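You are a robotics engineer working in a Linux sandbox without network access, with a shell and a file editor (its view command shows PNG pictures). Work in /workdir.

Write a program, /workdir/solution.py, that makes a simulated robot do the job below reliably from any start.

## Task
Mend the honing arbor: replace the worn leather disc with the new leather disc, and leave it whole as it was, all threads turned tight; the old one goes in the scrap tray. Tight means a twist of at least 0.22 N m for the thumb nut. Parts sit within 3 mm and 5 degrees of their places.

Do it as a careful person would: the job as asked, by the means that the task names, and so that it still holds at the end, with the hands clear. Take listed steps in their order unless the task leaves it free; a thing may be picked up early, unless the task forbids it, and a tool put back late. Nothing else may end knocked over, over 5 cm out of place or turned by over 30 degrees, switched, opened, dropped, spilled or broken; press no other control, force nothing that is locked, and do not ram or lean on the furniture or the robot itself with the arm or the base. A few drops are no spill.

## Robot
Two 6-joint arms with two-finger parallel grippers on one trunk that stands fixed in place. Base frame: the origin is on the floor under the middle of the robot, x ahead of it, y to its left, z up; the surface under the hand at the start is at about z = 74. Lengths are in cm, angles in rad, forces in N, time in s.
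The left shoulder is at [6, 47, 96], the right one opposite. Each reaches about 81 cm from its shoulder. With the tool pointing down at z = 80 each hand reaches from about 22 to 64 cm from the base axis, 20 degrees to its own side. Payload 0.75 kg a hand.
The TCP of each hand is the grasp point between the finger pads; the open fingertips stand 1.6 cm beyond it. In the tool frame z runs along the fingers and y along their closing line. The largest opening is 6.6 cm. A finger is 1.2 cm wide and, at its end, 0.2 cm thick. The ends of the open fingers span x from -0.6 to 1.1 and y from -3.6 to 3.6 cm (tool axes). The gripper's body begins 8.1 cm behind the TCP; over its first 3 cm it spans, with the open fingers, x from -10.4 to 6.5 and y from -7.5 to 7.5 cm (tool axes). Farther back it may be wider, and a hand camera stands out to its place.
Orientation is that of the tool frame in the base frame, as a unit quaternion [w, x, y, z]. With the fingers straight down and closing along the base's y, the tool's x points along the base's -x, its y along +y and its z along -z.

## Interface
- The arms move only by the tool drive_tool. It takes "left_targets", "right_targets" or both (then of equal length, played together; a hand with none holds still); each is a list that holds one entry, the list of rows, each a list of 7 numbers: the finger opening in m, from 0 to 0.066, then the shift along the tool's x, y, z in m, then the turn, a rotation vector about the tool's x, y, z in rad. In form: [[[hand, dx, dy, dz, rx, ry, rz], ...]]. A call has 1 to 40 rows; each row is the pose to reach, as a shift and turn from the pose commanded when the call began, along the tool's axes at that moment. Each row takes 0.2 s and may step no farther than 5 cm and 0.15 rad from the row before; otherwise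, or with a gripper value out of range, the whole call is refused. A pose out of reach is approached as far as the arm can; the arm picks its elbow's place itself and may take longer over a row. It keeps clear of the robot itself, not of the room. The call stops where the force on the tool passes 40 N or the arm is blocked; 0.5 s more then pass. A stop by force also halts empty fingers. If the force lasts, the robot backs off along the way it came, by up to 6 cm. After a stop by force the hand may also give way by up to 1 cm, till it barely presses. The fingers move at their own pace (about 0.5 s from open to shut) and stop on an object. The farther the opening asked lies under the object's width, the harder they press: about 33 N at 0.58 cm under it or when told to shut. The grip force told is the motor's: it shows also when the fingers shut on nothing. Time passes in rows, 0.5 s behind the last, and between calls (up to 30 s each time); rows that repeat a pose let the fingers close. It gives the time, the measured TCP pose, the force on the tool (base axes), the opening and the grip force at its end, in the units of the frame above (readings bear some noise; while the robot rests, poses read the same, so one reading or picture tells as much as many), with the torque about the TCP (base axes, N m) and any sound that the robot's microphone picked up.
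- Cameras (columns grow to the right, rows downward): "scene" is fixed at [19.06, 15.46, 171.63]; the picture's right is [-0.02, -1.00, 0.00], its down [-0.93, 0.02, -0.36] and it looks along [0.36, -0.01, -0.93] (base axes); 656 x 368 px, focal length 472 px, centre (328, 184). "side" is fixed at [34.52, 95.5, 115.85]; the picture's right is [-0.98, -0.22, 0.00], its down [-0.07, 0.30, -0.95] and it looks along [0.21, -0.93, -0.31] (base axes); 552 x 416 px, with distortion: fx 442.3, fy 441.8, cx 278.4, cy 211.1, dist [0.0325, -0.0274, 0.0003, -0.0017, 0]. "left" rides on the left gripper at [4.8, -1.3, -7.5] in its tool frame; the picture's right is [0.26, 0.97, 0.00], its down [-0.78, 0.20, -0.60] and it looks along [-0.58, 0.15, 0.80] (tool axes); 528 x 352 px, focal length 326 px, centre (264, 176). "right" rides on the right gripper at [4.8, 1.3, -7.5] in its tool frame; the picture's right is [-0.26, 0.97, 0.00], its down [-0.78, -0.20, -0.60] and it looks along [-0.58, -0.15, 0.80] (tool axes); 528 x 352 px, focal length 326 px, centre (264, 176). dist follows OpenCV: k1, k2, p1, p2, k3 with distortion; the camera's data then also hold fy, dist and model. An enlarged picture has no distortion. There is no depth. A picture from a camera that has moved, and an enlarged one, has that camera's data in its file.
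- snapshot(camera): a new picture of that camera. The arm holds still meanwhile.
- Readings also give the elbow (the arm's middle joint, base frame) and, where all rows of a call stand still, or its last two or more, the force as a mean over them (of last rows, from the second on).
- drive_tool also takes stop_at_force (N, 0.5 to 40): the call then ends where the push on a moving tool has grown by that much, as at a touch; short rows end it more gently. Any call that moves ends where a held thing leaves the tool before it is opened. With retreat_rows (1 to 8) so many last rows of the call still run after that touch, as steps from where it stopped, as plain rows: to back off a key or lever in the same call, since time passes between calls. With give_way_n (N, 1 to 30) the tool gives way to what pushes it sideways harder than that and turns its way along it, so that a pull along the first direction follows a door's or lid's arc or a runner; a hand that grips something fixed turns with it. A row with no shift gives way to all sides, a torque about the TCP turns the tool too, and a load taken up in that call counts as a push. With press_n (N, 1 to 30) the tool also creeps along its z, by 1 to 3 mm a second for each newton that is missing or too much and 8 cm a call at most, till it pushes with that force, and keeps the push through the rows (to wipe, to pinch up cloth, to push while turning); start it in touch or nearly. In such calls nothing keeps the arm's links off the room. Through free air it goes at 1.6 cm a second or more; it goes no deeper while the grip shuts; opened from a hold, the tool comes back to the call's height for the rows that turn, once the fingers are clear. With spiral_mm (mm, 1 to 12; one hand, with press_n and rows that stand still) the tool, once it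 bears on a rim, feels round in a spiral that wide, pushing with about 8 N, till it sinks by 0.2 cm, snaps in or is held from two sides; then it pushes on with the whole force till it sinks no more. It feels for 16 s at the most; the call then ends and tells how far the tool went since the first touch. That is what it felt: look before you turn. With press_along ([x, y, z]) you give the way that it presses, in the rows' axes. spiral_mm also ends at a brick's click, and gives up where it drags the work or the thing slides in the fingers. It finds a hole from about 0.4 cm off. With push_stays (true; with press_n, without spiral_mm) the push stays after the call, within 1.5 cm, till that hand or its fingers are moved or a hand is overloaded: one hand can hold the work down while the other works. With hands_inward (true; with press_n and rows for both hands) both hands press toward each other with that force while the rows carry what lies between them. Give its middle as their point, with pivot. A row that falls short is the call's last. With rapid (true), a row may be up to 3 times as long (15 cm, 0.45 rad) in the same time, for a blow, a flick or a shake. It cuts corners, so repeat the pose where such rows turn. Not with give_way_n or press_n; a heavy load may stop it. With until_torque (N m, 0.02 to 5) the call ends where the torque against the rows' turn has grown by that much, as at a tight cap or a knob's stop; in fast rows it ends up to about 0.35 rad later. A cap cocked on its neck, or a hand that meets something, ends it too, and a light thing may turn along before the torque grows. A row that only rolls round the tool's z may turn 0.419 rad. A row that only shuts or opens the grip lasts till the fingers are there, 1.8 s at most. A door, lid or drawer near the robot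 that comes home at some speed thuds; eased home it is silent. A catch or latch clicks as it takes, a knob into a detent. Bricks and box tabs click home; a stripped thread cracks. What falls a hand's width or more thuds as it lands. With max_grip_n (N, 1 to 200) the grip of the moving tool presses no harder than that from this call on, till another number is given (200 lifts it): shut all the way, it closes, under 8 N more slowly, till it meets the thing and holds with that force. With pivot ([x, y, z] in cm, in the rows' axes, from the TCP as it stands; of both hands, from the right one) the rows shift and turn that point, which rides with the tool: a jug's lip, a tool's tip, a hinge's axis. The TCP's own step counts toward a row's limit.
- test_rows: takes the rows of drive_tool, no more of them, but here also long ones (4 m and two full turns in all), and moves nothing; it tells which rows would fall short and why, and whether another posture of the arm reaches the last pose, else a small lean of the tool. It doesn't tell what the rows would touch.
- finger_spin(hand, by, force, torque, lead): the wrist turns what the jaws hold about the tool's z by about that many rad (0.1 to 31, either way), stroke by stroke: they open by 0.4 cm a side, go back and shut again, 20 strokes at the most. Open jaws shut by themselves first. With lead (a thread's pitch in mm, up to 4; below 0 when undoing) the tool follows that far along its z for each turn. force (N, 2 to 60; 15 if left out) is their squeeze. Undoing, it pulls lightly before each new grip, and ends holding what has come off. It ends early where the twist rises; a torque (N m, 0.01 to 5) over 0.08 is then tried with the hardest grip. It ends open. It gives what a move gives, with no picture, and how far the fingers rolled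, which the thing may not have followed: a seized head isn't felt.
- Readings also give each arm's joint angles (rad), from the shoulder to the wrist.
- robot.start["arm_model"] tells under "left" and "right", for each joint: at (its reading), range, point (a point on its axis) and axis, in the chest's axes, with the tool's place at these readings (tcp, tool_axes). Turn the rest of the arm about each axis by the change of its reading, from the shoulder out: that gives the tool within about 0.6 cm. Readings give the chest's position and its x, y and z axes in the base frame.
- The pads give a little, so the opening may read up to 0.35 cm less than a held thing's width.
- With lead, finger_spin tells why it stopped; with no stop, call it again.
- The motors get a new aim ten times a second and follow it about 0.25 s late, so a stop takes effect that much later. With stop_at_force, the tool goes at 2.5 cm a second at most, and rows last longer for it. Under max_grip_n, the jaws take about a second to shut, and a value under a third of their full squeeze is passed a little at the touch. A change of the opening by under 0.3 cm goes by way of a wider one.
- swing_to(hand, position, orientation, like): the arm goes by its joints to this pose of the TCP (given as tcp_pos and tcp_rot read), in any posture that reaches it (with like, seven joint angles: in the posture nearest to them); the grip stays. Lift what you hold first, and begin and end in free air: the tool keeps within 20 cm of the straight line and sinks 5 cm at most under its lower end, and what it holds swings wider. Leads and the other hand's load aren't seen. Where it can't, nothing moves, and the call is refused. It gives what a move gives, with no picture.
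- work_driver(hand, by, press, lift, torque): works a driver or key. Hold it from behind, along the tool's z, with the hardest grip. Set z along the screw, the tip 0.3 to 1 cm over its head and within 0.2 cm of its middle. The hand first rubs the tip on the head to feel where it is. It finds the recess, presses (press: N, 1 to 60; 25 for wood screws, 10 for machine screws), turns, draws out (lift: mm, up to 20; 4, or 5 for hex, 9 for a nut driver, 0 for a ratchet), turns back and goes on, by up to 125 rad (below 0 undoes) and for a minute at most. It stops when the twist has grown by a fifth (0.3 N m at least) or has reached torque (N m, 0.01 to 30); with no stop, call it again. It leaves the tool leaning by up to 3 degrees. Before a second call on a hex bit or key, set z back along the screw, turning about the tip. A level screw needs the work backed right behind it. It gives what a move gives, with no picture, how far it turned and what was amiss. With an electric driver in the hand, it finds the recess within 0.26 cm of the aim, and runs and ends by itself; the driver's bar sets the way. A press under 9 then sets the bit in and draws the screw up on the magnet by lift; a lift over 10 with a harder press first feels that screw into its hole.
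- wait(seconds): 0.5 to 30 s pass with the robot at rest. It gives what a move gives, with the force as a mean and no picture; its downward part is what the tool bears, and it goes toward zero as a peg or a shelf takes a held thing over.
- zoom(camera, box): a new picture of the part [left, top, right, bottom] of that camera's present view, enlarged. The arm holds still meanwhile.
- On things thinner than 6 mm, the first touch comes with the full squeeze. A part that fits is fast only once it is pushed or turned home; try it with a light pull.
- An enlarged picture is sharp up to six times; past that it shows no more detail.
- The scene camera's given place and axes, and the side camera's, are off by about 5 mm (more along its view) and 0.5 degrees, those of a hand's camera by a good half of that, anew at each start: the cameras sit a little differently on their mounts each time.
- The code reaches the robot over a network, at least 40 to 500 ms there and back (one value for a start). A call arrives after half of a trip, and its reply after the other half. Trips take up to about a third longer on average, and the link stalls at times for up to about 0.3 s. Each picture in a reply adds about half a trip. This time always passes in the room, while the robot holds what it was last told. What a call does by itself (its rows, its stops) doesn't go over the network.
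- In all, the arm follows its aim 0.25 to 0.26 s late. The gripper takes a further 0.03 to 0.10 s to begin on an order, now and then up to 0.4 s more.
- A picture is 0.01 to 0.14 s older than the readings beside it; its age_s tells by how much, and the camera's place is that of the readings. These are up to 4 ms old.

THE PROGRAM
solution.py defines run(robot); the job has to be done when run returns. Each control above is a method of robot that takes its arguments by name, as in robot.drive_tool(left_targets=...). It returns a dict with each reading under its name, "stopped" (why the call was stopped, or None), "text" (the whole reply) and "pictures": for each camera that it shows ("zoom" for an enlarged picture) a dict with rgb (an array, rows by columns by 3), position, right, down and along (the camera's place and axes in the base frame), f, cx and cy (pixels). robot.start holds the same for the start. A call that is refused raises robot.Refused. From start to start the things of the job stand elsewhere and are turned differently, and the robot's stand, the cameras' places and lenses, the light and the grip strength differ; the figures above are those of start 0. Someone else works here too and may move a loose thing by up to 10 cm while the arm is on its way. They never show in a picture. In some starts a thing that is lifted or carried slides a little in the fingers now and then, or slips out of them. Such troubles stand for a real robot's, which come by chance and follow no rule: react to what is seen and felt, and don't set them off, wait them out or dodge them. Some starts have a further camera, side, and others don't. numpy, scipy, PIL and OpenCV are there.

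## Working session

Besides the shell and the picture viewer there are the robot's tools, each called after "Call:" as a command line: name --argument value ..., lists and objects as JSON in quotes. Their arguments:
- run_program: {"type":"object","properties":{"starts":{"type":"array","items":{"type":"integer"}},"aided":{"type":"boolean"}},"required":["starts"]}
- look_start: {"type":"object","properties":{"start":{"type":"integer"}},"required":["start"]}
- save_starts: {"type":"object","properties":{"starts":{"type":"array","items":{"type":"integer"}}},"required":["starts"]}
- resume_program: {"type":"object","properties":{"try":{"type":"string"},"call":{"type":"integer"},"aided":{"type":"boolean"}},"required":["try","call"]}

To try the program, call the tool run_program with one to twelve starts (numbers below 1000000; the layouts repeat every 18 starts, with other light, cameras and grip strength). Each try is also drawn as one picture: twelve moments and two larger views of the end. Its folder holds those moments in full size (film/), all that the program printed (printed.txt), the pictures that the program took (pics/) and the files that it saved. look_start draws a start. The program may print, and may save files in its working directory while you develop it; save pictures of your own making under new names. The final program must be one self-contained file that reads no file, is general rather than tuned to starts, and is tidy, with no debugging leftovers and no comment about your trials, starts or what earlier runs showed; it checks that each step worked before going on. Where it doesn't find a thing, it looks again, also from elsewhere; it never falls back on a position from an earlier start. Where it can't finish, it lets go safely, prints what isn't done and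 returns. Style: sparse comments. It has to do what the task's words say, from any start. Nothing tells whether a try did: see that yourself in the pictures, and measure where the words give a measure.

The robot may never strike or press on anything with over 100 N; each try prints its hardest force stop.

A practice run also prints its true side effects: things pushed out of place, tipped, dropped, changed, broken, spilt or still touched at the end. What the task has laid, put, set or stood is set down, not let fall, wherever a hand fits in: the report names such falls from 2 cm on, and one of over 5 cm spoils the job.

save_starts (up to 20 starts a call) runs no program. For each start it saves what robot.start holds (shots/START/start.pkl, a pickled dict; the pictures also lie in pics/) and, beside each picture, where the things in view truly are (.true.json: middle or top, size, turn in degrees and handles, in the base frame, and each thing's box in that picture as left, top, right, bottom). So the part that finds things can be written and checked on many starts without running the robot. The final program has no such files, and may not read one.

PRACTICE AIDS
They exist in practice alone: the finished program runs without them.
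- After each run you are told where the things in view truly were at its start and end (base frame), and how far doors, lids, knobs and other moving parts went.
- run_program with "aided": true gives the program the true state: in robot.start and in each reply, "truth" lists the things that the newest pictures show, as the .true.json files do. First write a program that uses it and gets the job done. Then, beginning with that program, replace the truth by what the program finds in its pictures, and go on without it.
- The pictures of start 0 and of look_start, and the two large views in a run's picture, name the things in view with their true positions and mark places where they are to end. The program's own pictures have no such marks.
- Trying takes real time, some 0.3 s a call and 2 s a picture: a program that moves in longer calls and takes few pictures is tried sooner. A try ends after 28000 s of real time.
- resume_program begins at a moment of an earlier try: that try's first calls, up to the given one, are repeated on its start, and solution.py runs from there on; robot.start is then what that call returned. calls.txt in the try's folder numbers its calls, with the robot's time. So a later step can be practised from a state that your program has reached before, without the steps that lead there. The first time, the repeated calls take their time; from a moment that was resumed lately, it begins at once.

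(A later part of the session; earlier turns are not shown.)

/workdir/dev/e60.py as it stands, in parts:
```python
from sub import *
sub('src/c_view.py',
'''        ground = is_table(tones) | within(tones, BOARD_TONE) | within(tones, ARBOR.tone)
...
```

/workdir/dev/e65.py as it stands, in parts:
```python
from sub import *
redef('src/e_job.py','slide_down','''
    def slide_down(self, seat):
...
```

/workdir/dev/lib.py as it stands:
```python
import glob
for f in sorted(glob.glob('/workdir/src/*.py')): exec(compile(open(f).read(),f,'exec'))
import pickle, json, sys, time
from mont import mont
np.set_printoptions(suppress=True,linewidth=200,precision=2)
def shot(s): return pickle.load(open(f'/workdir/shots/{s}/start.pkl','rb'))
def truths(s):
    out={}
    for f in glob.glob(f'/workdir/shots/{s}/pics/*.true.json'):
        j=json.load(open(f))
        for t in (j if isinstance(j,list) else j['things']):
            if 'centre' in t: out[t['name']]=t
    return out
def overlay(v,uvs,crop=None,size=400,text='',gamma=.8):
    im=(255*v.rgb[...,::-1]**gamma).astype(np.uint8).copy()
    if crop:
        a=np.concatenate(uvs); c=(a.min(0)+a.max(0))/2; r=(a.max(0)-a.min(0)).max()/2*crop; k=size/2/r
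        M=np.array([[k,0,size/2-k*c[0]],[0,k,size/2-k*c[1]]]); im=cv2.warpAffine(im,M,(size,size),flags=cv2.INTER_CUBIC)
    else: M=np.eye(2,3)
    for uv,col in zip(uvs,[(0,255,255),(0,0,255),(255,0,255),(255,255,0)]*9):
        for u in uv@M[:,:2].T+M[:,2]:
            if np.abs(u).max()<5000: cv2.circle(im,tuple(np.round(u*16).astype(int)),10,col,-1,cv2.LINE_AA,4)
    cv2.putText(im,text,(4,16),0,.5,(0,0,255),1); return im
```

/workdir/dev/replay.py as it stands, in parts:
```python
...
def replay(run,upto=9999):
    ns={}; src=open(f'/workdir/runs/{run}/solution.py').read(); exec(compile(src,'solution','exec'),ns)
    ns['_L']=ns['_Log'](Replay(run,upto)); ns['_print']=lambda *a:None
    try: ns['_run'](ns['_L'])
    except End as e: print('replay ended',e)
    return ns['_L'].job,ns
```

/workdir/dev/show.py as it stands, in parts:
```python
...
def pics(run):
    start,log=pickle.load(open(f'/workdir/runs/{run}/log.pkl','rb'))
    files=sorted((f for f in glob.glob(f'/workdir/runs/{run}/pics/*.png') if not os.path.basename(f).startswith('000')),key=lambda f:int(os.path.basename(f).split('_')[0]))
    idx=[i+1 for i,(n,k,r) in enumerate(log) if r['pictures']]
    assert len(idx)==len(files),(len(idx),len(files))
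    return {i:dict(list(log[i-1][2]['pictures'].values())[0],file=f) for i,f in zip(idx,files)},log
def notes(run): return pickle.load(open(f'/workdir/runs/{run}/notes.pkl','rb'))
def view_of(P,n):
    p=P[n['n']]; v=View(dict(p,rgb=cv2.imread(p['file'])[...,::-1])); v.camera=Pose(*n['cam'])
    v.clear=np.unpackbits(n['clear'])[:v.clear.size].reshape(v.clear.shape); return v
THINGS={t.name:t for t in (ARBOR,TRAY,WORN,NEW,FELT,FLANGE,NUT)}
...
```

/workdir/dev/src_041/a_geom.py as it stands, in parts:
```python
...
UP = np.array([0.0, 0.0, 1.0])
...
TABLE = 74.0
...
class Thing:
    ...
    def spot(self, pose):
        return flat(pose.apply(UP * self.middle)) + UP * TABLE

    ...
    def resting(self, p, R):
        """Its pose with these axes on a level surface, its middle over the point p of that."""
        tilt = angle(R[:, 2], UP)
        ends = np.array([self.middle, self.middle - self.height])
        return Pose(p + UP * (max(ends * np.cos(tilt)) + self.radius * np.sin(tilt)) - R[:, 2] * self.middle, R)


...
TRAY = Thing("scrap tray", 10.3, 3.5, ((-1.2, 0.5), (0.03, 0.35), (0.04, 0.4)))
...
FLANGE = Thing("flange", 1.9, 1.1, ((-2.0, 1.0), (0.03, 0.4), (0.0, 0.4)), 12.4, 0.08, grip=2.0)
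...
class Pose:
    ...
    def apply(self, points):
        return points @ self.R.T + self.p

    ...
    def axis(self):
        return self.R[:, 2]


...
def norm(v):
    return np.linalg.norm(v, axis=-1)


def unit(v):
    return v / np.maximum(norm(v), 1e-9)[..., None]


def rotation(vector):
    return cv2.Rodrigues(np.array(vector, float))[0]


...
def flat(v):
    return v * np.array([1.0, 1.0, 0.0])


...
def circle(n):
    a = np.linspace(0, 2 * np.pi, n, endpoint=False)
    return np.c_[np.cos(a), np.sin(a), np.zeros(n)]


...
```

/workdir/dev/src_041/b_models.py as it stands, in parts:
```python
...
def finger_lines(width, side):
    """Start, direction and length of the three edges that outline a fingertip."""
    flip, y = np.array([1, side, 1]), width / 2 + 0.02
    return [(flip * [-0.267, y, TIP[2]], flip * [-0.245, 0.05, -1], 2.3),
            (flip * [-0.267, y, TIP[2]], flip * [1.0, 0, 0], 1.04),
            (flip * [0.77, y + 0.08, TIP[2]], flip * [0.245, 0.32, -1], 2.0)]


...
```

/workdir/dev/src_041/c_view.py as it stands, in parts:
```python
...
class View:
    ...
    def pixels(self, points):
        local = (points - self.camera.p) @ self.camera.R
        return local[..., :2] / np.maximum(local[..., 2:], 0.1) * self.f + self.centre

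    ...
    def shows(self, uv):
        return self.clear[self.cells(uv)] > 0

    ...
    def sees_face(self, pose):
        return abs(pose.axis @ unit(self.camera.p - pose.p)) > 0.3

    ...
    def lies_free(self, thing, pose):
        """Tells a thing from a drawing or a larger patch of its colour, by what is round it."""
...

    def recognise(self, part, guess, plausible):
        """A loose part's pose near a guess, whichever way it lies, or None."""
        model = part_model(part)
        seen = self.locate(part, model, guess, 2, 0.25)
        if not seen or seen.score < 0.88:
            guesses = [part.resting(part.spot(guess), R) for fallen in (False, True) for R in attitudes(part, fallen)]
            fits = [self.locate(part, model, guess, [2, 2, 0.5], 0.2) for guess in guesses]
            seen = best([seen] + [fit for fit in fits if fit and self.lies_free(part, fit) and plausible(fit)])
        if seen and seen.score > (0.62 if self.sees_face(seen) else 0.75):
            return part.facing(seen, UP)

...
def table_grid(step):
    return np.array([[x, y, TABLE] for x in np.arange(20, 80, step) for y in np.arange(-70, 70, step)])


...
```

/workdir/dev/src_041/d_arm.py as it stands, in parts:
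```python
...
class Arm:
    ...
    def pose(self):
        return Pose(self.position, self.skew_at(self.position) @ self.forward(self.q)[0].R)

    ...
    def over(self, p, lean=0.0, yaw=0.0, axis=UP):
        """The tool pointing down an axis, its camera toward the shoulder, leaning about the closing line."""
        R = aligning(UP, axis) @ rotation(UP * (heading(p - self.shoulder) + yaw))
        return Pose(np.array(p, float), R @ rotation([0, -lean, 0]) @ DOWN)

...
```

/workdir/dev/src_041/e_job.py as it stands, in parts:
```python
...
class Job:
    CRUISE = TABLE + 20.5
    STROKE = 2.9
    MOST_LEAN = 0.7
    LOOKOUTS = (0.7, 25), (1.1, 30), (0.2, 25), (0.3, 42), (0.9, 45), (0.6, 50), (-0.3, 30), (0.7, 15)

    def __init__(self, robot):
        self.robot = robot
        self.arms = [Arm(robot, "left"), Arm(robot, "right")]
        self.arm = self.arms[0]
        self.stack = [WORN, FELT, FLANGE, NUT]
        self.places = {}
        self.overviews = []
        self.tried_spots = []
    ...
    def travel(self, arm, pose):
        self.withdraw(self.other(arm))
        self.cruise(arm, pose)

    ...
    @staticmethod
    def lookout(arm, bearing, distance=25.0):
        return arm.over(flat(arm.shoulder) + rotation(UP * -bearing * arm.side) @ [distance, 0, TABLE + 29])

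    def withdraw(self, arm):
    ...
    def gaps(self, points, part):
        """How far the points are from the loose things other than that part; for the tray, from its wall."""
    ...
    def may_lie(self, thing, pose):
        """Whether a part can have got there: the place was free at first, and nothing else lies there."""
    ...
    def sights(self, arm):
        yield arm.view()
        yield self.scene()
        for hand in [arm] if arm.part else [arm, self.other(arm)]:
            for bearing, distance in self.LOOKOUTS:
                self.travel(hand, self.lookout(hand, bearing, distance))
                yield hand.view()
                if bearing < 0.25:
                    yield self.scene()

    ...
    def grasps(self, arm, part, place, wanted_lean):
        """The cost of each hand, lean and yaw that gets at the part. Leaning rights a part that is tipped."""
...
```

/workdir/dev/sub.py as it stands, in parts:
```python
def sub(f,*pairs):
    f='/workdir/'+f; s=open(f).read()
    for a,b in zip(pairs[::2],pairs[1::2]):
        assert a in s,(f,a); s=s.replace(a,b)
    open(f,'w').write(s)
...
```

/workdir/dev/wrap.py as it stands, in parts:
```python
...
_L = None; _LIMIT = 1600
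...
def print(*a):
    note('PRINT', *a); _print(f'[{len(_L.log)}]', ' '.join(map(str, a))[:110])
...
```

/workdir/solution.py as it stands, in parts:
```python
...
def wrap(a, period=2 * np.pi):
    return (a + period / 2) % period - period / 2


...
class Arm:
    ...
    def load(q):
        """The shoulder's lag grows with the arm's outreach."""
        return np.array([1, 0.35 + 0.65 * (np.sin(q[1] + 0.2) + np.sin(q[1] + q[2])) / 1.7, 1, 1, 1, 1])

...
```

```bash
cd /workdir/dev; cat replay.py; echo ----; cat mkx.py; echo ----; cat show.py | head -40; echo ----; cat slips.py; echo ---; cat z2.py | head -50; echo; cat sub.py
```

```text
from show import *
class End(BaseException): pass
class Replay:
    class Refused(Exception): pass
    def __init__(s,run,upto=9999):
        s.P,s.log=pics(run); s.start=pickle.load(open(f'/workdir/runs/{run}/log.pkl','rb'))[0]; s.i=0; s.upto=min(upto,len(s.log))
    def __getattr__(s,name):
        def call(**k):
            if s.i>=s.upto or s.log[s.i][0]!=name: raise End(s.i,name)
            r=dict(s.log[s.i][2]); s.i+=1
            r['pictures']={c:dict(p,rgb=cv2.imread(s.P[s.i]['file'])[...,::-1]) for c,p in r['pictures'].items()}
            return r
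        return call
def replay(run,upto=9999):
    ns={}; src=open(f'/workdir/runs/{run}/solution.py').read(); exec(compile(src,'solution','exec'),ns)
    ns['_L']=ns['_Log'](Replay(run,upto)); ns['_print']=lambda *a:None
    try: ns['_run'](ns['_L'])
    except End as e: print('replay ended',e)
    return ns['_L'].job,ns
----
# mkx.py RUN body.py : solution = src + embedded start + body
import pickle,sys,glob,base64,zlib,numpy as np
s,log=pickle.load(open(f'/workdir/runs/{sys.argv[1]}/log.pkl','rb'))
s={k:v for k,v in s.items() if k!='truth'}; s['pictures']={c:dict(p,rgb=np.zeros((8,8,3),np.uint8).tolist()) for c,p in s['pictures'].items()}
src=''.join(open(f).read() for f in sorted(glob.glob('/workdir/src/*.py')))
src+=f"\nimport pickle,base64,zlib\n_S=pickle.loads(zlib.decompress(base64.b64decode({base64.b64encode(zlib.compress(pickle.dumps(s)))!r})))\n"
src+='''
class _R:
    def __init__(s,r): s.r=r; s.start=_S; s.Refused=r.Refused; s.last=r.start
    def __getattr__(s,n):
        def f(**k): s.last=getattr(s.r,n)(**k); return s.last
        return f
def get_arm(robot):
    np.set_printoptions(precision=1,suppress=True,linewidth=200)
    r=_R(robot); a=Arm(r,'left'); a.take_in(robot.start); a.opening=3.5; return a
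'''
open('/workdir/solution.py','w').write(src+open(sys.argv[2]).read())
----
# usage: show.py RUN [lo hi] [thing-substring] [crop]
from lib import *
import os
def pics(run):
    start,log=pickle.load(open(f'/workdir/runs/{run}/log.pkl','rb'))
    files=sorted((f for f in glob.glob(f'/workdir/runs/{run}/pics/*.png') if not os.path.basename(f).startswith('000')),key=lambda f:int(os.path.basename(f).split('_')[0]))
    idx=[i+1 for i,(n,k,r) in enumerate(log) if r['pictures']]
    assert len(idx)==len(files),(len(idx),len(files))
    return {i:dict(list(log[i-1][2]['pictures'].values())[0],file=f) for i,f in zip(idx,files)},log
def notes(run): return pickle.load(open(f'/workdir/runs/{run}/notes.pkl','rb'))
def view_of(P,n):
    p=P[n['n']]; v=View(dict(p,rgb=cv2.imread(p['file'])[...,::-1])); v.camera=Pose(*n['cam'])
    v.clear=np.unpackbits(n['clear'])[:v.clear.size].reshape(v.clear.shape); return v
THINGS={t.name:t for t in (ARBOR,TRAY,WORN,NEW,FELT,FLANGE,NUT)}
if __name__=='__main__':
    ims=[]; lo,hi=int(sys.argv[2]),int(sys.argv[3]); sub=sys.argv[4] if len(sys.argv)>4 else ''; crop=float(sys.argv[5]) if len(sys.argv)>5 else None
    for run in sys.argv[1].split(','):
        P,_=pics(run); N=[n for n in notes(run) if lo<=n['n']<=hi and sub in n['thing']]
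        for i in sorted({n['n'] for n in N}|({i for i in P if lo<=i<=hi} if not sub else set())):
            ns=[n for n in N if n['n']==i and len(n['uv'])]
            if crop and not ns: continue
            v=View(dict(P[i],rgb=cv2.imread(P[i]['file'])[...,::-1]))
            ims.append(overlay(v,[n['uv'] for n in ns],crop,300,f'{run[9:]}:{i} '+' '.join(f"{n['thing'][:3]} {n['score']*n['ok']:.2f}" for n in ns)))
    print(len(ims)); ims=ims[:20 if crop else 12]
    mont(ims,'/workdir/dev/m.png',min(len(ims),5 if crop else 3),1 if crop or len(ims)<7 else .8)
----
import pickle,glob,sys,numpy as np,re
np.set_printoptions(suppress=True,precision=1)
for run in sorted(glob.glob('/workdir/runs/0*')):
    if run.split('/')[-1][:3]<sys.argv[1]: continue
    try: L=open(run+'/notes.txt').read().split('\n')
    except: continue
    ev=[i for i,l in enumerate(L) if 'STOP' in l and 'held thing' in l or 'PRINT' in l and 'has left' in l]
    if not ev: continue
    s,log=pickle.load(open(run+'/log.pkl','rb'))
    for i in ev:
        n=int(L[i][1:].split()[0]); ctx=[l.split('== ')[1] for l in L[:i] if '== ' in l and 'withdraw' not in l]
        step=[c for c in ctx if c.split()[0] in('take_off','put_on','tighten','scrap')][-1]
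        name=' '.join(step.split()[1:]).replace('new ','') or ('thumb nut' if step=='tighten' else 'worn leather disc')
        h='right' if 'right' in L[i] else 'left'
        r=[x[2] for x in log[:n] if h+'_tcp_pos' in x[2]]
        T=[t for x in log[n:n+14] for t in x[2].get('truth',[]) if t['name']==name and 'centre' in t]
        print(run.split('/')[-1],n,step[:16],'/',ctx[-1][:10],np.array(r[-2][h+'_tcp_pos']),'->',np.array(r[-1][h+'_tcp_pos']),'lands',T and (T[-1]['centre'],T[-1]['tilt']))
---

def _trial(self):
    arm = self.arm
    self.is_on_spindle(FELT)
    self.close_on(arm, FELT, self.reach_round(FELT)[0])
    step = self.places[ARBOR].p[2] + SPINDLE_STEP
    centre = arm.pose.shifted(UP * (step - arm.held.p[2]))
    out = arm.outward(centre.p)
    res = {'A': [], 'B': [], 'C': []}
    for i in range(18):
        kind = 'ABC'[i % 3]
        bias = 0.17 * rotation(UP * [0, 1.57, 0.5, 3.14, -0.5, -1.57][i // 3]) @ out
        arm.move(centre.shifted(UP * 0.7), speed=3)
        arm.move(centre.shifted(UP * 0.5 + bias), speed=3)
        for turn in range(7):
            arm.move(arm.pose.shifted(UP * (step - 1.2 - arm.held.p[2])), speed=3)
            if arm.held.p[2] < step - 0.5:
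                break
            way = rotation(UP * 2.4 * (turn // 2)) @ -out
            if kind == 'A':
                arm.wiggle(0.6 * rotation(UP * 1.2 * turn)[:, 0])
            elif kind == 'B':
                if turn % 2:
                    arm.move(arm.pose.shifted(0.5 * UP + 0.15 * way), speed=3)
                else:
                    arm.wiggle(0.6 * way)
            else:
                way = rotation(UP * 1.2 * turn) @ -out
                if turn:
                    arm.move(arm.pose.shifted(0.4 * UP), speed=3)
                    arm.rise(step - 0.4 - arm.held.p[2], free=False)
                arm.wiggle(0.6 * way)
        res[kind].append(turn)
        note('TRIAL', kind, turn)
    _print(res)
def _steps(self):
    return [("find", self.survey, ()), ("n", self.take_off, (NUT,)), ("f", self.take_off, (FLANGE,)), ("t", partial(_trial, self), ())]
Job.steps = _steps
def _mend(self):
    for _, step, a in self.steps():
        if not self.attempt(step, *a): break
Job.mend = _mend

def sub(f,*pairs):
    f='/workdir/'+f; s=open(f).read()
    for a,b in zip(pairs[::2],pairs[1::2]):
        assert a in s,(f,a); s=s.replace(a,b)
    open(f,'w').write(s)
def redef(f,name,text):
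    import re
    f='/workdir/'+f; s=open(f).read()
    m=re.search(r'^( *)def %s\('%name,s,re.M); ind=len(m.group(1))
    e=re.compile(r'\n\n+(?= {0,%d}\S)|\n*\Z'%ind).search(s,m.end())
    open(f,'w').write(s[:m.start()]+text.strip('\n')+s[e.start():] if text else s[:m.start()]+s[e.end():])
```

```bash
cd /workdir/dev; cat > t80.py <<'E'
from replay import *
job,ns=replay('041_start8033',70)
globals().update({k:v for k,v in ns.items() if k not in('print',)})
np.set_printoptions(precision=2,suppress=True,linewidth=200)
a=job.arms[0]; print(a.limits, a.shoulder)
print('on edge, axis along x / y / flat')
for x in (18.9,21,24):
  for y in (10,25,35,40,47,54.3,60,68):
    out=[]
    for R in (rotation([0,np.pi/2,0]),rotation([np.pi/2,0,0]),np.eye(3)):
        place=FLANGE.resting(np.array([x,y,74.]),R)
        c=job.grasps(a,FLANGE,place,0.0)
        k=min(c,key=c.get) if c else None
        out.append(f'{len(c):3d} '+(f'{k[0].name[0]}({k[1]:.2f},{k[2]:.1f}) {c[k]:.1f}' if k else '-'))
    print(x,y,out)
E
python3 t80.py; python3 slips.py 000 | awk -F'lands' '{print $2}' | grep -v '\[\]' | head -50
```

```text
replay ended (70, 'snapshot')
[[-3.05  3.05]
 [-1.82  1.22]
 [ 0.03  3.11]
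 [-3.05  3.05]
 [-1.83  2.2 ]
 [-3.05  3.05]] [ 6.   47.   95.98]
on edge, axis along x / y / flat
18.9 10 [' 17 l(-0.70,0.0) 4.9', '  0 -', '  3 l(-0.60,1.0) 4.9']
18.9 25 [' 18 l(-0.70,0.0) 5.0', '  0 -', '  3 l(-0.60,1.0) 3.2']
18.9 35 [' 12 l(-0.70,0.0) 5.9', '  0 -', '  2 l(-0.60,0.5) 5.6']
18.9 40 [' 14 l(-0.70,0.0) 7.1', '  0 -', '  3 l(-0.60,0.5) 4.7']
18.9 47 [' 14 l(-0.70,0.0) 7.9', '  0 -', '  3 l(-0.60,0.0) 5.6']
18.9 54.3 [' 14 l(-0.70,0.0) 8.0', '  0 -', '  3 l(-0.60,-0.5) 5.9']
18.9 60 [' 12 l(-0.70,0.0) 7.5', '  0 -', '  2 l(-0.60,-1.0) 7.4']
18.9 68 [' 14 l(-0.70,0.0) 7.2', '  0 -', '  3 l(-0.60,-1.0) 5.3']
21 10 [' 28 l(-0.70,0.0) 5.0', '  0 -', ' 12 l(-0.60,0.5) 1.5']
21 25 [' 29 l(-0.70,0.0) 5.1', '  0 -', '  7 l(-0.60,0.5) 1.8']
21 35 [' 18 l(-0.70,0.0) 5.8', '  0 -', '  7 l(-0.60,0.0) 1.8']
21 40 [' 21 l(-0.70,0.0) 7.2', '  0 -', '  7 l(-0.60,0.0) 2.9']
21 47 [' 21 l(-0.70,0.0) 8.0', '  0 -', '  6 l(-0.60,-0.5) 4.4']
21 54.3 [' 21 l(-0.70,0.0) 7.6', '  0 -', '  7 l(-0.60,0.0) 4.3']
21 60 [' 18 l(-0.70,0.0) 7.2', '  0 -', '  7 l(-0.60,0.0) 3.5']
21 68 [' 21 l(-0.70,0.0) 6.8', '  0 -', '  7 l(-0.60,-1.0) 3.8']
24 10 [' 45 l(0.70,-0.5) 5.8', ' 82 l(-0.70,0.0) 12.4', ' 48 l(-0.20,0.5) 1.0']
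24 25 [' 39 l(-0.70,0.0) 5.2', ' 40 l(-0.70,0.0) 12.4', ' 32 l(-0.40,0.0) 1.1']
24 35 [' 29 l(-0.70,0.0) 5.7', ' 47 l(-0.70,0.0) 12.6', ' 31 l(-0.20,0.0) 1.8']
24 40 [' 24 l(-0.70,0.0) 6.7', ' 61 l(-0.70,0.0) 13.4', ' 29 l(-0.60,0.0) 2.6']
24 47 [' 28 l(-0.70,0.0) 7.3', ' 61 l(-0.70,0.0) 15.2', ' 29 l(-0.60,0.0) 3.7']
24 54.3 [' 24 l(-0.70,0.0) 7.3', ' 60 l(-0.70,0.0) 15.6', ' 29 l(-0.60,0.5) 3.7']
24 60 [' 24 l(-0.70,0.0) 7.4', ' 66 l(-0.70,0.0) 15.4', ' 29 l(-0.20,0.0) 3.0']
24 68 [' 29 l(-0.70,0.0) 7.1', ' 50 l(-0.70,0.0) 16.3', ' 32 l(-0.20,-0.5) 3.3']
 ([30.6, 42.1, 74.9], 0)
 ([47.9, 35.8, 79.6], 1)
 ([45.7, 28.9, 78.1], 15)
 ([51.3, 11.8, 89.3], 0)
 ([49.7, 12.0, 89.3], 0)
 ([44.3, 25.5, 74.5], 180)
 ([32.0, 32.3, 74.9], 0)
 ([46.9, 4.9, 89.3], 0)
 ([41.2, -0.7, 91.1], 2)
 ([51.9, 12.6, 89.3], 0)
 ([51.7, 12.4, 89.3], 0)
 ([41.0, 25.7, 79.4], 1)
 ([32.4, 20.4, 78.0], 0)
 ([39.4, 24.0, 74.9], 179)
 ([39.2, 46.0, 74.5], 180)
 ([42.8, 10.9, 89.7], 180)
 ([43.5, 12.6, 89.3], 0)
 ([38.2, 4.5, 83.6], 0)
 ([47.1, 21.3, 88.7], 0)
 ([46.6, 22.2, 89.3], 1)
 ([44.1, 7.5, 88.7], 0)
 ([48.0, 9.6, 88.9], 0)
 ([47.5, 10.0, 89.0], 0)
 ([47.2, 10.3, 91.3], 2)
 ([56.5, 19.4, 88.7], 0)
 ([38.2, 28.4, 74.5], 0)
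 ([38.0, 1.1, 92.5], 0)
 ([44.4, -15.9, 83.5], 0)
 ([31.5, -2.0, 75.0], 0)
 ([39.5, 38.7, 74.5], 180)
 ([43.0, 3.2, 92.3], 180)
 ([33.9, 1.4, 75.0], 0)
 ([28.5, 14.6, 74.5], 0)
 ([38.7, 31.4, 74.5], 0)
 ([37.9, 30.6, 79.4], 1)
 ([44.7, 21.6, 83.6], 0)
 ([32.3, 16.9, 74.5], 0)
 ([30.7, 25.9, 74.6], 1)
 ([38.1, 28.9, 74.9], 1)
```

```bash
cd /workdir/dev; cat > t81.py <<'E'
from replay import *
job,ns=replay('041_start8033',70)
globals().update({k:v for k,v in ns.items() if k not in('print',)})
xs,ys=np.arange(17,72,2.0),np.arange(80,-81,-2.0)
G=np.array([[x,y,75.] for x in xs for y in ys])
def cover(arm,pose):
    v=View(dict(right=[1,0,0],down=[0,1,0],along=[0,0,1],position=[0,0,0],f=326,cx=264,cy=176,rgb=np.zeros((352,528,3),np.uint8)))
    v.camera=pose@arm.given_mount
    for side in (-1,1):
        lines=finger_lines(6.6,side)[::2]
        v.cover(pose.apply(np.array([start+s*way for start,way,_ in lines for s in (0,7)])))
    ok=np.all([v.shows(v.pixels(G+d)) for d in circle(6)*2.2],axis=0)&(norm(G-v.camera.p)<62)
    return ok
def show(L):
    c=np.zeros(len(G),int)
    for arm in job.arms:
        for b,d,yaw in L:
            p=flat(arm.shoulder)+rotation(UP*-b*arm.side)@[d,0,TABLE+29]
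            c+=cover(arm,arm.over(p,0,yaw*arm.side))
    c=c.reshape(len(xs),len(ys))
    for x,row in list(zip(xs,c))[::-1]: print(f'{x:3.0f}',''.join('.' if k==0 else str(min(k,9)) for k in row))
    print('    '+''.join('|' if y%20==0 else ' ' for y in ys))
old=[(b,d,0) for b,d in Job.LOOKOUTS]
show(old)
show(old+[(0.3,25,2.2),(0.3,25,-1.5)])
E
python3 t81.py
```

```text
replay ended (70, 'snapshot')
 71 111111111122221111233332223222322333333444333333223222322233332111122221111111111
 69 111111121122221111223333223343432233333444333332234343322333322111122221121111111
 67 111111112122221111123333323443533322334444433223335344323333321111122221211111111
 65 111111112222221111123333333445433333234444432333334544333333321111122222211111111
 63 111111112223321111123334434556333333334444433333333655434433321111123322211111111
 61 111111111222332111223334445674333333334363433333333476544433322111233222111111111
 59 111111111222332212223334455865543333344565443333345568554433322212233222111111111
 57 111111111122232322222334457855544333355666553333445558754433222223232221111111111
 55 111111111122232322222233457755554443455666554344455557754332222223232221111111111
 53 111111111112232332222333357755554446556666655644455557753333222233232211111111111
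 51 111111111113222333223333356664666677666666666776666466653333322333222311111111111
 49 ..12111111122112223233334656655567777876667877776555665643333232221122111111121..
 47 ...222111112211223321122234454445556788868887655544454432221123322112211111222...
 45 ....2222211222233332112223333444555567999997655554443333222112333322221122222....
 43 ....2222222222333222212333333324555667778777665554233333332122223332222222222....
 41 ....1222222333332222223333333333444666676766664443333333333222222333332222221....
 39 ....1222222333232222223433333333345556556556555433333333343222222323332222221....
 37 .1111122222322233222233343344554444544444444454444554433433322223322232222211111.
 35 111111122222222223223333344445544443443343344344445544443333322322222222221111111
 33 111111122112222222112222223344444333233343332333444443322222211222222211221111111
 31 1111111....11111111111222223444433222223432222233444432222211111111111....1111111
 29 111111......111111111111222244433222223343322222334442222111111111111......111111
 27 1111...........111111111112234422222233323332222224432211111111111...........1111
 25 .11..............11111111111323322233322222333222332311111111111..............11.
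 23 ...................111111111..122223322222223322221..111111111...................
 21 .....................1111111...12222211...11222221...1111111.....................
 19 .......................11111....112221.....122211....11111.......................
 17 .........................1111....111.........111....1111.........................
    |         |         |         |         |         |         |         |         |
 71 111111111122221111233332223222322333333444333333223222322233332111122221111111111
 69 111111121122221111223333223343432233333444333332234343322333322111122221121111111
 67 111111112122221111123333323443533322334444433223335344323333321111122221211111111
 65 111111112222221111123333333445433333234444432333334544333333321111122222211111111
 63 111111112223321111123334434556433333334444433333334655434433321111123322211111111
 61 111111111222332111223334445685433333334363433333334586544433322111233222111111111
 59 111111111222332212223334456976543333344565443333345679654433322212233222111111111
 57 111111111122232322222334568966544333355666553333445669865433222223232221111111111
 55 111111111122232322222244568865554443455666554344455568865442222223232221111111111
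 53 111111111112232332222344468865554446556666655644455568864443222233232211111111111
 51 111111111113222333223344467764666677666666666776666467764443322333222311111111111
 49 ..12111111122112223233445767655567777876667877776555676754433232221122111111121..
 47 ...222111113311223321133345454445556788989887655544454543331123322113311111222...
 45 ....2222211233233332113334433444555568999998655554443344333112333323321122222....
 43 ....2222222223433222213444433324556778999998776554233344443122223343222222222....
 41 ....1222222333432222224444443334555777898987775554333444444222222343332222221....
 39 ....1222222333342222224544444444456667778777666544444444454222222433332222221....
 37 .1111122222322244222234454455665555655666665565555665544544322224422232222211111.
 35 111111122222222333223344455556655554555565555455556655554443322333222222221111111
 33 111111122112223333112233334455555444355565553444555554433332211333322211221111111
 31 1111111....12222222111333334555544333445654433344555543333311122222221....1111111
 29 222222111111222222211122333355544333345565543333445553333221112222222111111222222
 27 222211111111111222221122223345533333355545553333335543322221122222111111111112222
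 25 122111111111111112222122222243443334454444454433344342222221222211111111111111221
 23 111111111111111111122122222211233334434444434433332112222221221111111111111111111
 21 111111111111111111111222222211123333323222323333321112222222111111111111111111111
 19 111111111111111111111122111111112233322222223332211111111221111111111111111111111
 17 111111111111111111111121.1111.111222112222211222111.1111.121111111111111111111111
    |         |         |         |         |         |         |         |         |
```

```bash
cd /workdir/dev; cat > t82.py <<'E'
from replay import *
run='041_start8033'
job,ns=replay(run,70)
P,_=pics(run); N=notes(run)
globals().update({k:v for k,v in ns.items() if k not in('print','run')})
import show; show.View=View; show.Pose=Pose
np.set_printoptions(precision=2,suppress=True,linewidth=200)
print(job.places[TRAY])
for n in N:
    if n['kind']=='recognise' and n['ok'] and n['thing']=='flange':
        v=show.view_of(P,n); pose=Pose(n['p'],n['R'])
        print(n['n'],pose.p,n['score'],'face',v.sees_face(pose),'free',v.lies_free(FLANGE,pose),'plaus',job.may_lie(FLANGE,pose),'gap',job.gaps(FLANGE.spot(pose)[None],FLANGE),'z off',pose.p[2]-FLANGE.resting(UP*TABLE,pose.R).p[2])
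E
python3 t82.py
cat > t83.py <<'E'
from show import *
np.set_printoptions(precision=2,suppress=True,linewidth=200)
for r in sorted(glob.glob('/workdir/runs/0*/notes.pkl')):
    run=r.split('/')[-2]
    if run<'026': continue
    for n in notes(run):
        if n['kind']=='recognise' and n['ok']:
            pose=Pose(n['p'],n['R']); face=abs(pose.axis@unit(n['cam'][0]-pose.p)); T=THINGS[n['thing']]
            if face<0.35 or pose.axis[2]<0.9: print(run,n['n'],n['thing'][:6],pose.p,pose.axis,f"s {n['score']:.2f} face {face:.2f} dz {pose.p[2]-T.resting(UP*TABLE,pose.R).p[2]:.2f}")
E
python3 t83.py | head -70
```

```text
replay ended (70, 'snapshot')
Pose(p=array([49.79, -9.13, 74.49]), R=array([[-0.23, -0.97,  0.  ],
       [ 0.97, -0.23,  0.  ],
       [ 0.  ,  0.  ,  1.  ]]), score=np.float32(0.98))
297 [69.81 24.37 74.47] 0.861583 face False free True plaus True gap 21.18194240386116 z off -0.47286536543761315
302 [ 42.33 -10.81  77.35] 0.79224694 face False free True plaus False gap 0.8078067121695982 z off 1.4550119687853282
304 [42.27 -9.91 76.61] 0.88386106 face False free True plaus False gap 0.6514247378054678 z off 0.7156756712121393
030_start335 256 thumb  [21.28  4.49 75.76] [ 0.05  0.03 -1.  ] s 0.89 face 0.99 dz -0.13
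030_start335 273 thumb  [31.4  18.09 75.56] [ 0.77  0.64 -0.02] s 0.95 face 0.73 dz -0.18
030_start335 275 thumb  [31.95 18.08 75.77] [0.77 0.64 0.05] s 0.93 face 0.31 dz 0.07
041_start8033 297 flange [69.81 24.37 74.47] [ 0.5  -0.04  0.87] s 0.86 face 0.02 dz -0.47
041_start8033 302 flange [ 42.33 -10.81  77.35] [0.99 0.08 0.08] s 0.79 face 0.02 dz 1.46
041_start8033 304 flange [42.27 -9.91 76.61] [0.99 0.1  0.05] s 0.88 face 0.01 dz 0.72
```

```bash
cd /workdir/dev; cat > e66.py <<'E'
from sub import *
sub('src/c_view.py',
"        if seen and seen.score > (0.62 if self.sees_face(seen) else 0.75):\n",
"        if seen and (seen.score > 0.62 if self.sees_face(seen) else seen.score > 0.75 and plausible(seen)):\n",
"for y in np.arange(-70, 70, step)","for y in np.arange(-70, 71, step)")
sub('src/e_job.py',
"    LOOKOUTS = (0.7, 25), (1.1, 30), (0.2, 25), (0.3, 42), (0.9, 45), (0.6, 50), (-0.3, 30), (0.7, 15)\n",
"    LOOKOUTS = ((0.7, 25, 0), (1.1, 30, 0), (0.2, 25, 0), (0.3, 42, 0), (0.9, 45, 0), (0.6, 50, 0), (-0.3, 30, 0),\n"
"                (0.3, 25, 2.2), (0.7, 15, 0), (0.3, 25, -1.5))\n",
"""    def lookout(arm, bearing, distance=25.0):
        return arm.over(flat(arm.shoulder) + rotation(UP * -bearing * arm.side) @ [distance, 0, TABLE + 29])
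""","""    def lookout(arm, bearing, distance=25.0, yaw=0.0):
        p = flat(arm.shoulder) + rotation(UP * -bearing * arm.side) @ [distance, 0, TABLE + 29]
        return arm.over(p, yaw=yaw * arm.side)
""",
"""            for bearing, distance in self.LOOKOUTS:
                self.travel(hand, self.lookout(hand, bearing, distance))
""","""            for bearing, distance, yaw in self.LOOKOUTS:
                self.travel(hand, self.lookout(hand, bearing, distance, yaw))
""")
E
python3 e66.py; cd ..; ./build.sh dev/wrap.py; grep -n "def withdraw" -A10 src/e_job.py
```

```text
67:    def withdraw(self, arm):
68-        if arm.part:
69-            self.park(arm)
70-        if not arm.empty:
71-            arm.grip(arm.width + 1.2)
72-        rest = self.lookout(arm, 0.3)
73-        if norm(arm.position - rest.p) > 3:
74-            self.cruise(arm, rest)
75-
76-    def other(self, arm):
77-        return self.arms[arm is self.arms[0]]
```

Call:
run_program --starts '[8033]'

```text
start 8033: the program ran to its end; ended at 638 s after 329 calls; force stops 0; side effects: none; picture: runs/042_start8033/film.png
truly, at the start (base frame, cm): arbor foot middle [46.9, 15.9, 81.5], turned -104.0 degrees; reeded disc middle [46.9, 15.9, 80.1], turned -104.0 degrees; brass spacer middle [46.9, 15.9, 81.8], turned -104.0 degrees; leather disc middle [50.5, 42.3, 75.9], turned 42.0 degrees; felt disc middle [46.9, 15.9, 85.5], turned -104.0 degrees; flange middle [46.9, 15.9, 86.9], turned -104.0 degrees; thumb nut middle [46.9, 15.9, 88.4], turned -104.0 degrees; worn leather disc middle [46.9, 15.9, 83.6], turned -104.0 degrees; scrap tray top [50.1, -9.4, 74.4], turned -77.0 degrees; scrap tray middle [50.1, -9.4, 75.7], turned -77.0 degrees; disc board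 middle [51.5, 40.3, 74.4], turned -97.0 degrees
truly, at the end (base frame, cm): arbor foot middle [46.9, 16.0, 81.5], turned -104.0 degrees; reeded disc middle [46.9, 16.0, 80.1], turned -104.0 degrees; brass spacer middle [46.9, 16.0, 81.8], turned -104.0 degrees; leather disc middle [46.9, 16.0, 83.6], turned 12.0 degrees; felt disc middle [46.9, 16.0, 85.5], turned -106.0 degrees; flange middle [46.9, 16.0, 86.9], turned -108.0 degrees; thumb nut middle [46.9, 16.0, 88.4], turned -163.0 degrees; worn leather disc middle [50.3, -9.2, 75.4], turned -150.0 degrees; scrap tray top [50.1, -9.4, 74.4], turned -77.0 degrees; disc board middle [51.5, 40.3, 74.4], turned -97.0 degrees; orange t-shirt middle [49.1, 67.7, 78.3], its own corners (two of the hem, then the upper outer ends) [[50.0, 58.3, 74.4], [47.4, 68.7, 74.2], [61.9, 59.7, 75.1], [42.5, 61.2, 74.1]], the middle of its top edge [52.4, 78.7, 74.4], 12% lying open
[171] Trouble: the left arm stopped in row 11 (left hand): the held thing left the tool; the commanded pose is now t
real 887 cpu 37 sim 637.8
```

```bash
cd /workdir/dev; cat > mkh.py <<'E'
# mkh.py RUN N : solution = src + wrap, with the first N calls answered from the log
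import pickle,sys,glob,base64,zlib
from show import *
run,N=sys.argv[1],int(sys.argv[2]); P,log=pics(run); start=pickle.load(open(f'/workdir/runs/{run}/log.pkl','rb'))[0]
start=dict(start,pictures={c:dict(p,rgb=np.zeros((8,8,3),np.uint8).tolist()) for c,p in start['pictures'].items()})
data=(start,[(n,r,cv2.imencode('.jpg',cv2.imread(P[i+1]['file']),[cv2.IMWRITE_JPEG_QUALITY,97])[1].tobytes() if i+1 in P else None) for i,(n,k,r) in enumerate(log[:N])])
src=''.join(open(f).read() for f in sorted(glob.glob('/workdir/src/*.py')))+open('/workdir/dev/wrap.py').read()
src+=f"\nimport pickle,base64,zlib\n_D=pickle.loads(zlib.decompress(base64.b64decode({base64.b64encode(zlib.compress(pickle.dumps(data)))!r})))\n"
src+='''
class _H:
    def __init__(s,r): s.r=r; s.start=_D[0]; s.Refused=r.Refused; s.i=0
    def __getattr__(s,n):
        def f(**k):
            if s.i>=len(_D[1]): return getattr(s.r,n)(**k)
            name,r,im=_D[1][s.i]; s.i+=1; assert name==n,(s.i,name,n)
            if s.i==len(_D[1]):
                for a in _L.job.arms: a.astray=True
            return dict(r,pictures={c:dict(p,rgb=cv2.imdecode(np.frombuffer(im,np.uint8),1)[...,::-1]) for c,p in r['pictures'].items()})
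        return f
_run2=run
def run(robot): _run2(_H(robot))
'''
open('/workdir/solution.py','w').write(src); print(len(src))
E
python3 mkh.py 041_start8033 69; sed -n 64,72p ../runs/041_start8033/calls.txt | cut -c1-120
cat > t84.py <<'E'
ns={}; exec(open('/workdir/solution.py').read(),ns)
class R:
    class Refused(Exception): pass
    def __getattr__(s,n): raise SystemError('live '+n)
import os; os.chdir('/tmp'); ns['run'](R()); print(open('/tmp/notes.txt').read()[-2500:-1500])
E
python3 t84.py
```

```text
1652166
64 130.1 s snapshot
65 133.5 s drive_tool
66 134.7 s drive_tool
67 135.5 s swing_to
68 138.8 s drive_tool
69 138.9 s snapshot
70 143.0 s drive_tool
71 143.1 s snapshot
72 143.5 s snapshot
[65] Trouble: the left arm stopped in row 11 (left hand): the held thing left the tool; the commanded pose is now t
 File "<string>", line 707, in swing
  File "<string>", line 1496, in call
  File "<string>", line 1575, in f
  File "/workdir/dev/t84.py", line 4, in __getattr__
    def __getattr__(s,n): raise SystemError('live '+n)
                          ^^^^^^^^^^^^^^^^^^^^^^^^^^^^
SystemError: live swing_to

real 11 cpu 11 sim 138.8
0.06 1.39 0.03]
[60 124s] locate arbor [46.89 15.96 74.03] tilt [0.4 -0.3] s 0.92 mid [46.98 15.89 88.93] | true
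[61 126s] move l [47.2 15.7 88.4] err [0.03 0.07 -0.01] lean 0 q [-0.06 1.29 0.04]
[61 126s] trim [0.03 0.07 -0.01]
[62 128s] grip 2.500 3.590
[63 130s] move l [47.2 15.8 92.6] err [-0.09 0.06 -0.18] lean 0 q [-0.06 1.41 0.03]
[64 130s] locate flange [47. 15.96 90.38] tilt [0.2 -0.9] s 0.98 mid [47. 15.96 90.93] | true
[64 130s] locate arbor [46.92 15.99 74.04] tilt [0.3 -0.4] s 0.65 mid [47. 15.89 88.94] | true
[64 130s] locate arbor [46.92 15.99 74.04] tilt [0.3 -0.4] s 0.65 mid [47. 15.89 88.94] | true
[64 130s] == park left
[64 130s] == withdraw right
[65 134s] STOP drive_tool stopped in row 11 (left hand): the held thing left the tool; the commanded pose is now the measured one
[65 134s] PRINT Trouble: the left arm stopped in row 11 (left hand): the held thing left the tool; the commanded pose is now the measured one
[65 134s] == take_off flange
[66 135s] grip 6.600 6.6
```

Call:
resume_program --try "041_start8033" --call 69

```text
start 8033: the program ran to its end; ended at 824 s after 301 calls; force stops 0; side effects: none; picture: runs/043_start8033/film.png
truly, at the start (base frame, cm): arbor foot middle [46.9, 15.9, 81.5], turned -104.0 degrees; reeded disc middle [46.9, 15.9, 80.1], turned -104.0 degrees; brass spacer middle [46.9, 15.9, 81.8], turned -104.0 degrees; leather disc middle [50.5, 42.3, 75.9], turned 42.0 degrees; felt disc middle [46.9, 15.9, 85.5], turned -104.0 degrees; flange middle [46.9, 15.9, 86.9], turned -104.0 degrees; thumb nut middle [46.9, 15.9, 88.4], turned -104.0 degrees; worn leather disc middle [46.9, 15.9, 83.6], turned -104.0 degrees; scrap tray top [50.1, -9.4, 74.4], turned -77.0 degrees; scrap tray middle [50.1, -9.4, 75.7], turned -77.0 degrees; disc board middle [51.5, 40.3, 74.4], turned -97.0 degrees
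truly, at the end (base frame, cm): arbor foot middle [46.9, 15.9, 81.5], turned -104.0 degrees; reeded disc middle [46.9, 15.9, 80.1], turned -104.0 degrees; brass spacer middle [46.9, 15.9, 81.8], turned -104.0 degrees; leather disc middle [50.5, 42.3, 75.9], turned 42.0 degrees; felt disc middle [46.9, 15.9, 85.5], turned -104.0 degrees; flange middle [18.9, 54.3, 75.8], turned 146.0 degrees; thumb nut middle [30.5, 17.1, 74.9], turned 48.0 degrees; worn leather disc middle [46.9, 15.9, 83.6], turned -104.0 degrees; scrap tray top [50.1, -9.4, 74.4], turned -77.0 degrees; disc board middle [51.5, 40.3, 74.4], turned -97.0 degrees; orange t-shirt middle [49.1, 67.7, 78.3], its own corners (two of the hem, then the upper outer ends) [[50.0, 58.3, 74.4], [47.4, 68.7, 74.2], [61.9, 59.7, 75.1], [42.5, 61.2, 74.1]], the middle of its top edge [52.4, 78.7, 74.4], 12% lying open
[65] Trouble: the left arm stopped in row 11 (left hand): the held thing left the tool; the commanded pose is now t
[129] Trouble: the flange is not to be found
[185] Trouble: the flange is not to be found
[247] Trouble: the flange is not to be found
[307] Trouble: the flange is not to be found
[369] Trouble: the flange is not to be found
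[369] Not done: take off the flange; take off the felt disc; take off the worn leather disc; put on the new leather 
real 698 cpu 125 sim 823.5
```

```bash
cd /workdir; ./nt 043_start8033 69 130 'nudge|withdraw|trim' 130 | grep -E 'move|search|recog' | sed -n 1,60p; ls runs/043_start8033/pics | head -40 | tr '\n' ' '
```

```text
[71 154s] move l [32.9 33.2 81. ] err [0.2 -0. 0.06] lean 0 q [-0.1 0.67 0.11]
[72 154s] recognise flange None | true
[73 154s] search flange None | true
[74 154s] search flange None | true
[75 160s] move l [25.1 30.9 103. ] err [-0.01 0.16 0.17] lean 0 q [-0.06 1.46 0.05]
[76 160s] search flange None | true
[77 164s] move l [19.6 20.3 103. ] err [-0.03 0.08 0.08] lean 0 q [-0.06 1.45 0.04]
[78 164s] search flange [42.18 -12.91 73.91] tilt [0. 0.] s 0.77 | true
[79 169s] move l [39.3 -8.2 78.8] err [0.08 -0.05 0.45] lean 35 q [-0.14 0.44 0.11]
[80 169s] recognise flange None | true
[81 174s] move l [30.5 42. 103. ] err [-0.03 0.04 0.2 ] lean 0 q [-0.06 1.46 0.06]
[82 174s] search flange None | true
[83 174s] search flange None | true
[84 180s] move l [46.1 34.6 103. ] err [-0.07 0.04 0. ] lean 0 q [-0.06 1.53 0.03]
[85 180s] search flange None | true
[86 184s] move l [34. 11.8 103. ] err [-0.05 0.07 -0.03] lean 0 q [-0.06 1.58 0.02]
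[87 184s] search flange None | true
[88 188s] move l [47.3 18.8 103. ] err [-0.06 0.16 -0.07] lean 0 q [-0.06 1.7 0.02]
[89 188s] search flange None | true
[90 192s] move l [34.7 55.9 103. ] err [0.05 0. 0.16] lean 0 q [-0.06 1.44 0.04]
[91 192s] search flange None | true
[92 192s] search flange None | true
[93 199s] move l [29.9 39.6 103. ] err [0.02 0.01 0.21] lean 0 q [-0.06 1.46 2.25]
[94 199s] search flange None | true
[95 206s] move l [17.5 37.3 103. ] err [-0.06 0.08 0.23] lean 1 q [-0.06 1.58 0.08]
[96 206s] search flange None | true
[97 211s] move l [29.9 39.6 103. ] err [-0.1 0.12 0.05] lean 0 q [-0.06 1.46 -1.45]
[98 211s] search flange None | true
[100 215s] move r [25.1 -30.9 103. ] err [-0.08 -0.07 0.1 ] lean 0 q [0. 1.46 -0. ]
[101 215s] search flange None | true
[102 219s] move r [19.6 -20.3 103. ] err [-0.01 -0.1 0.08] lean 0 q [0. 1.45 -0. ]
[103 219s] search flange [29.66 20.08 73.76] tilt [0. 0.] s 0.92 | true
[104 223s] move r [29.9 -39.6 103. ] err [-0.03 -0.1 0.09] lean 0 q [-0. 1.46 -0. ]
[105 227s] move l [28.2 21.8 80.8] err [0.13 -0.19 0.11] lean 0 q [-0.09 0.72 0.1 ]
[106 227s] recognise flange None | true
[107 231s] move l [29.9 39.6 103. ] err [-0.1 -0. 0.13] lean 0 q [-0.06 1.46 0.05]
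[108 233s] move r [30.5 -42. 103. ] err [-0.03 0.01 0.08] lean 0 q [0. 1.46 0. ]
[109 233s] search flange None | true
[110 233s] search flange None | true
[111 238s] move r [46.1 -34.6 103. ] err [-0.14 -0.1 0.14] lean 0 q [-0. 1.53 -0. ]
[112 238s] search flange None | true
[113 241s] move r [34. -11.8 103. ] err [-0.05 -0.13 0.1 ] lean 0 q [0. 1.58 -0. ]
[114 241s] search flange [42.4 -11.22 74.96] tilt [26.3 5.5] s 0.83 | true
[115 246s] move r [44.7 -13.6 81.6] err [0.02 -0.06 -0. ] lean 25 q [0.28 1.63 -0.67]
[116 246s] recognise flange None | true
[117 251s] move r [47.3 -18.8 103. ] err [0.12 0.03 -0.48] lean 0 q [0. 1.7 0. ]
[118 251s] search flange None | true
[119 256s] move r [34.7 -55.9 103. ] err [-0.06 0.17 0.02] lean 0 q [-0. 1.46 0. ]
[120 256s] search flange None | true
[121 256s] search flange [70.04 29.53 74.8 ] tilt [39.2 -2.3] s 0.78 | true
[122 262s] move r [29.9 -39.6 103. ] err [-0.05 0. 0.08] lean 0 q [-0. 1.46 2.2 ]
[123 262s] search flange None | true
[124 269s] move r [17.5 -37.3 103. ] err [-0.08 0.01 0.11] lean 0 q [-0. 1.58 0. ]
[125 269s] search flange None | true
[126 274s] move r [29.9 -39.6 103. ] err [-0.11 -0.1 0.13] lean 0 q [-0. 1.46 -1.5 ]
[127 274s] search flange [29.59 22.26 74.97] tilt [4.2 -22.7] s 0.97 | true
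[128 279s] move l [29.6 21.5 82.3] err [0.07 -0.06 0.03] lean 24 q [-0.24 1.25 -0.22]
[129 279s] recognise flange None | true
[130 284s] move l [42.4 9.4 93.4] err [-0.01 0.03 0. ] lean 0 q [-0.06 1.46 0.18]
089_left.json 089_left.png 093_left.json 093_left.png 094_left.json 094_left.png 095_scene.json 095_scene.png 097_left.json 097_left.png 100_left.json 100_left.png 102_left.json 102_left.png 105_left.json 105_left.png 106_scene.json 106_scene.png 108_left.json 108_left.png 110_left.json 110_left.png 113_left.json 113_left.png 115_left.json 115_left.png 116_scene.json 116_scene.png 118_left.json 118_left.png 121_left.json 121_left.png 123_left.json 123_left.png 126_right.json 126_right.png 129_right.json 129_right.png 132_left.json 132_left.png 
```

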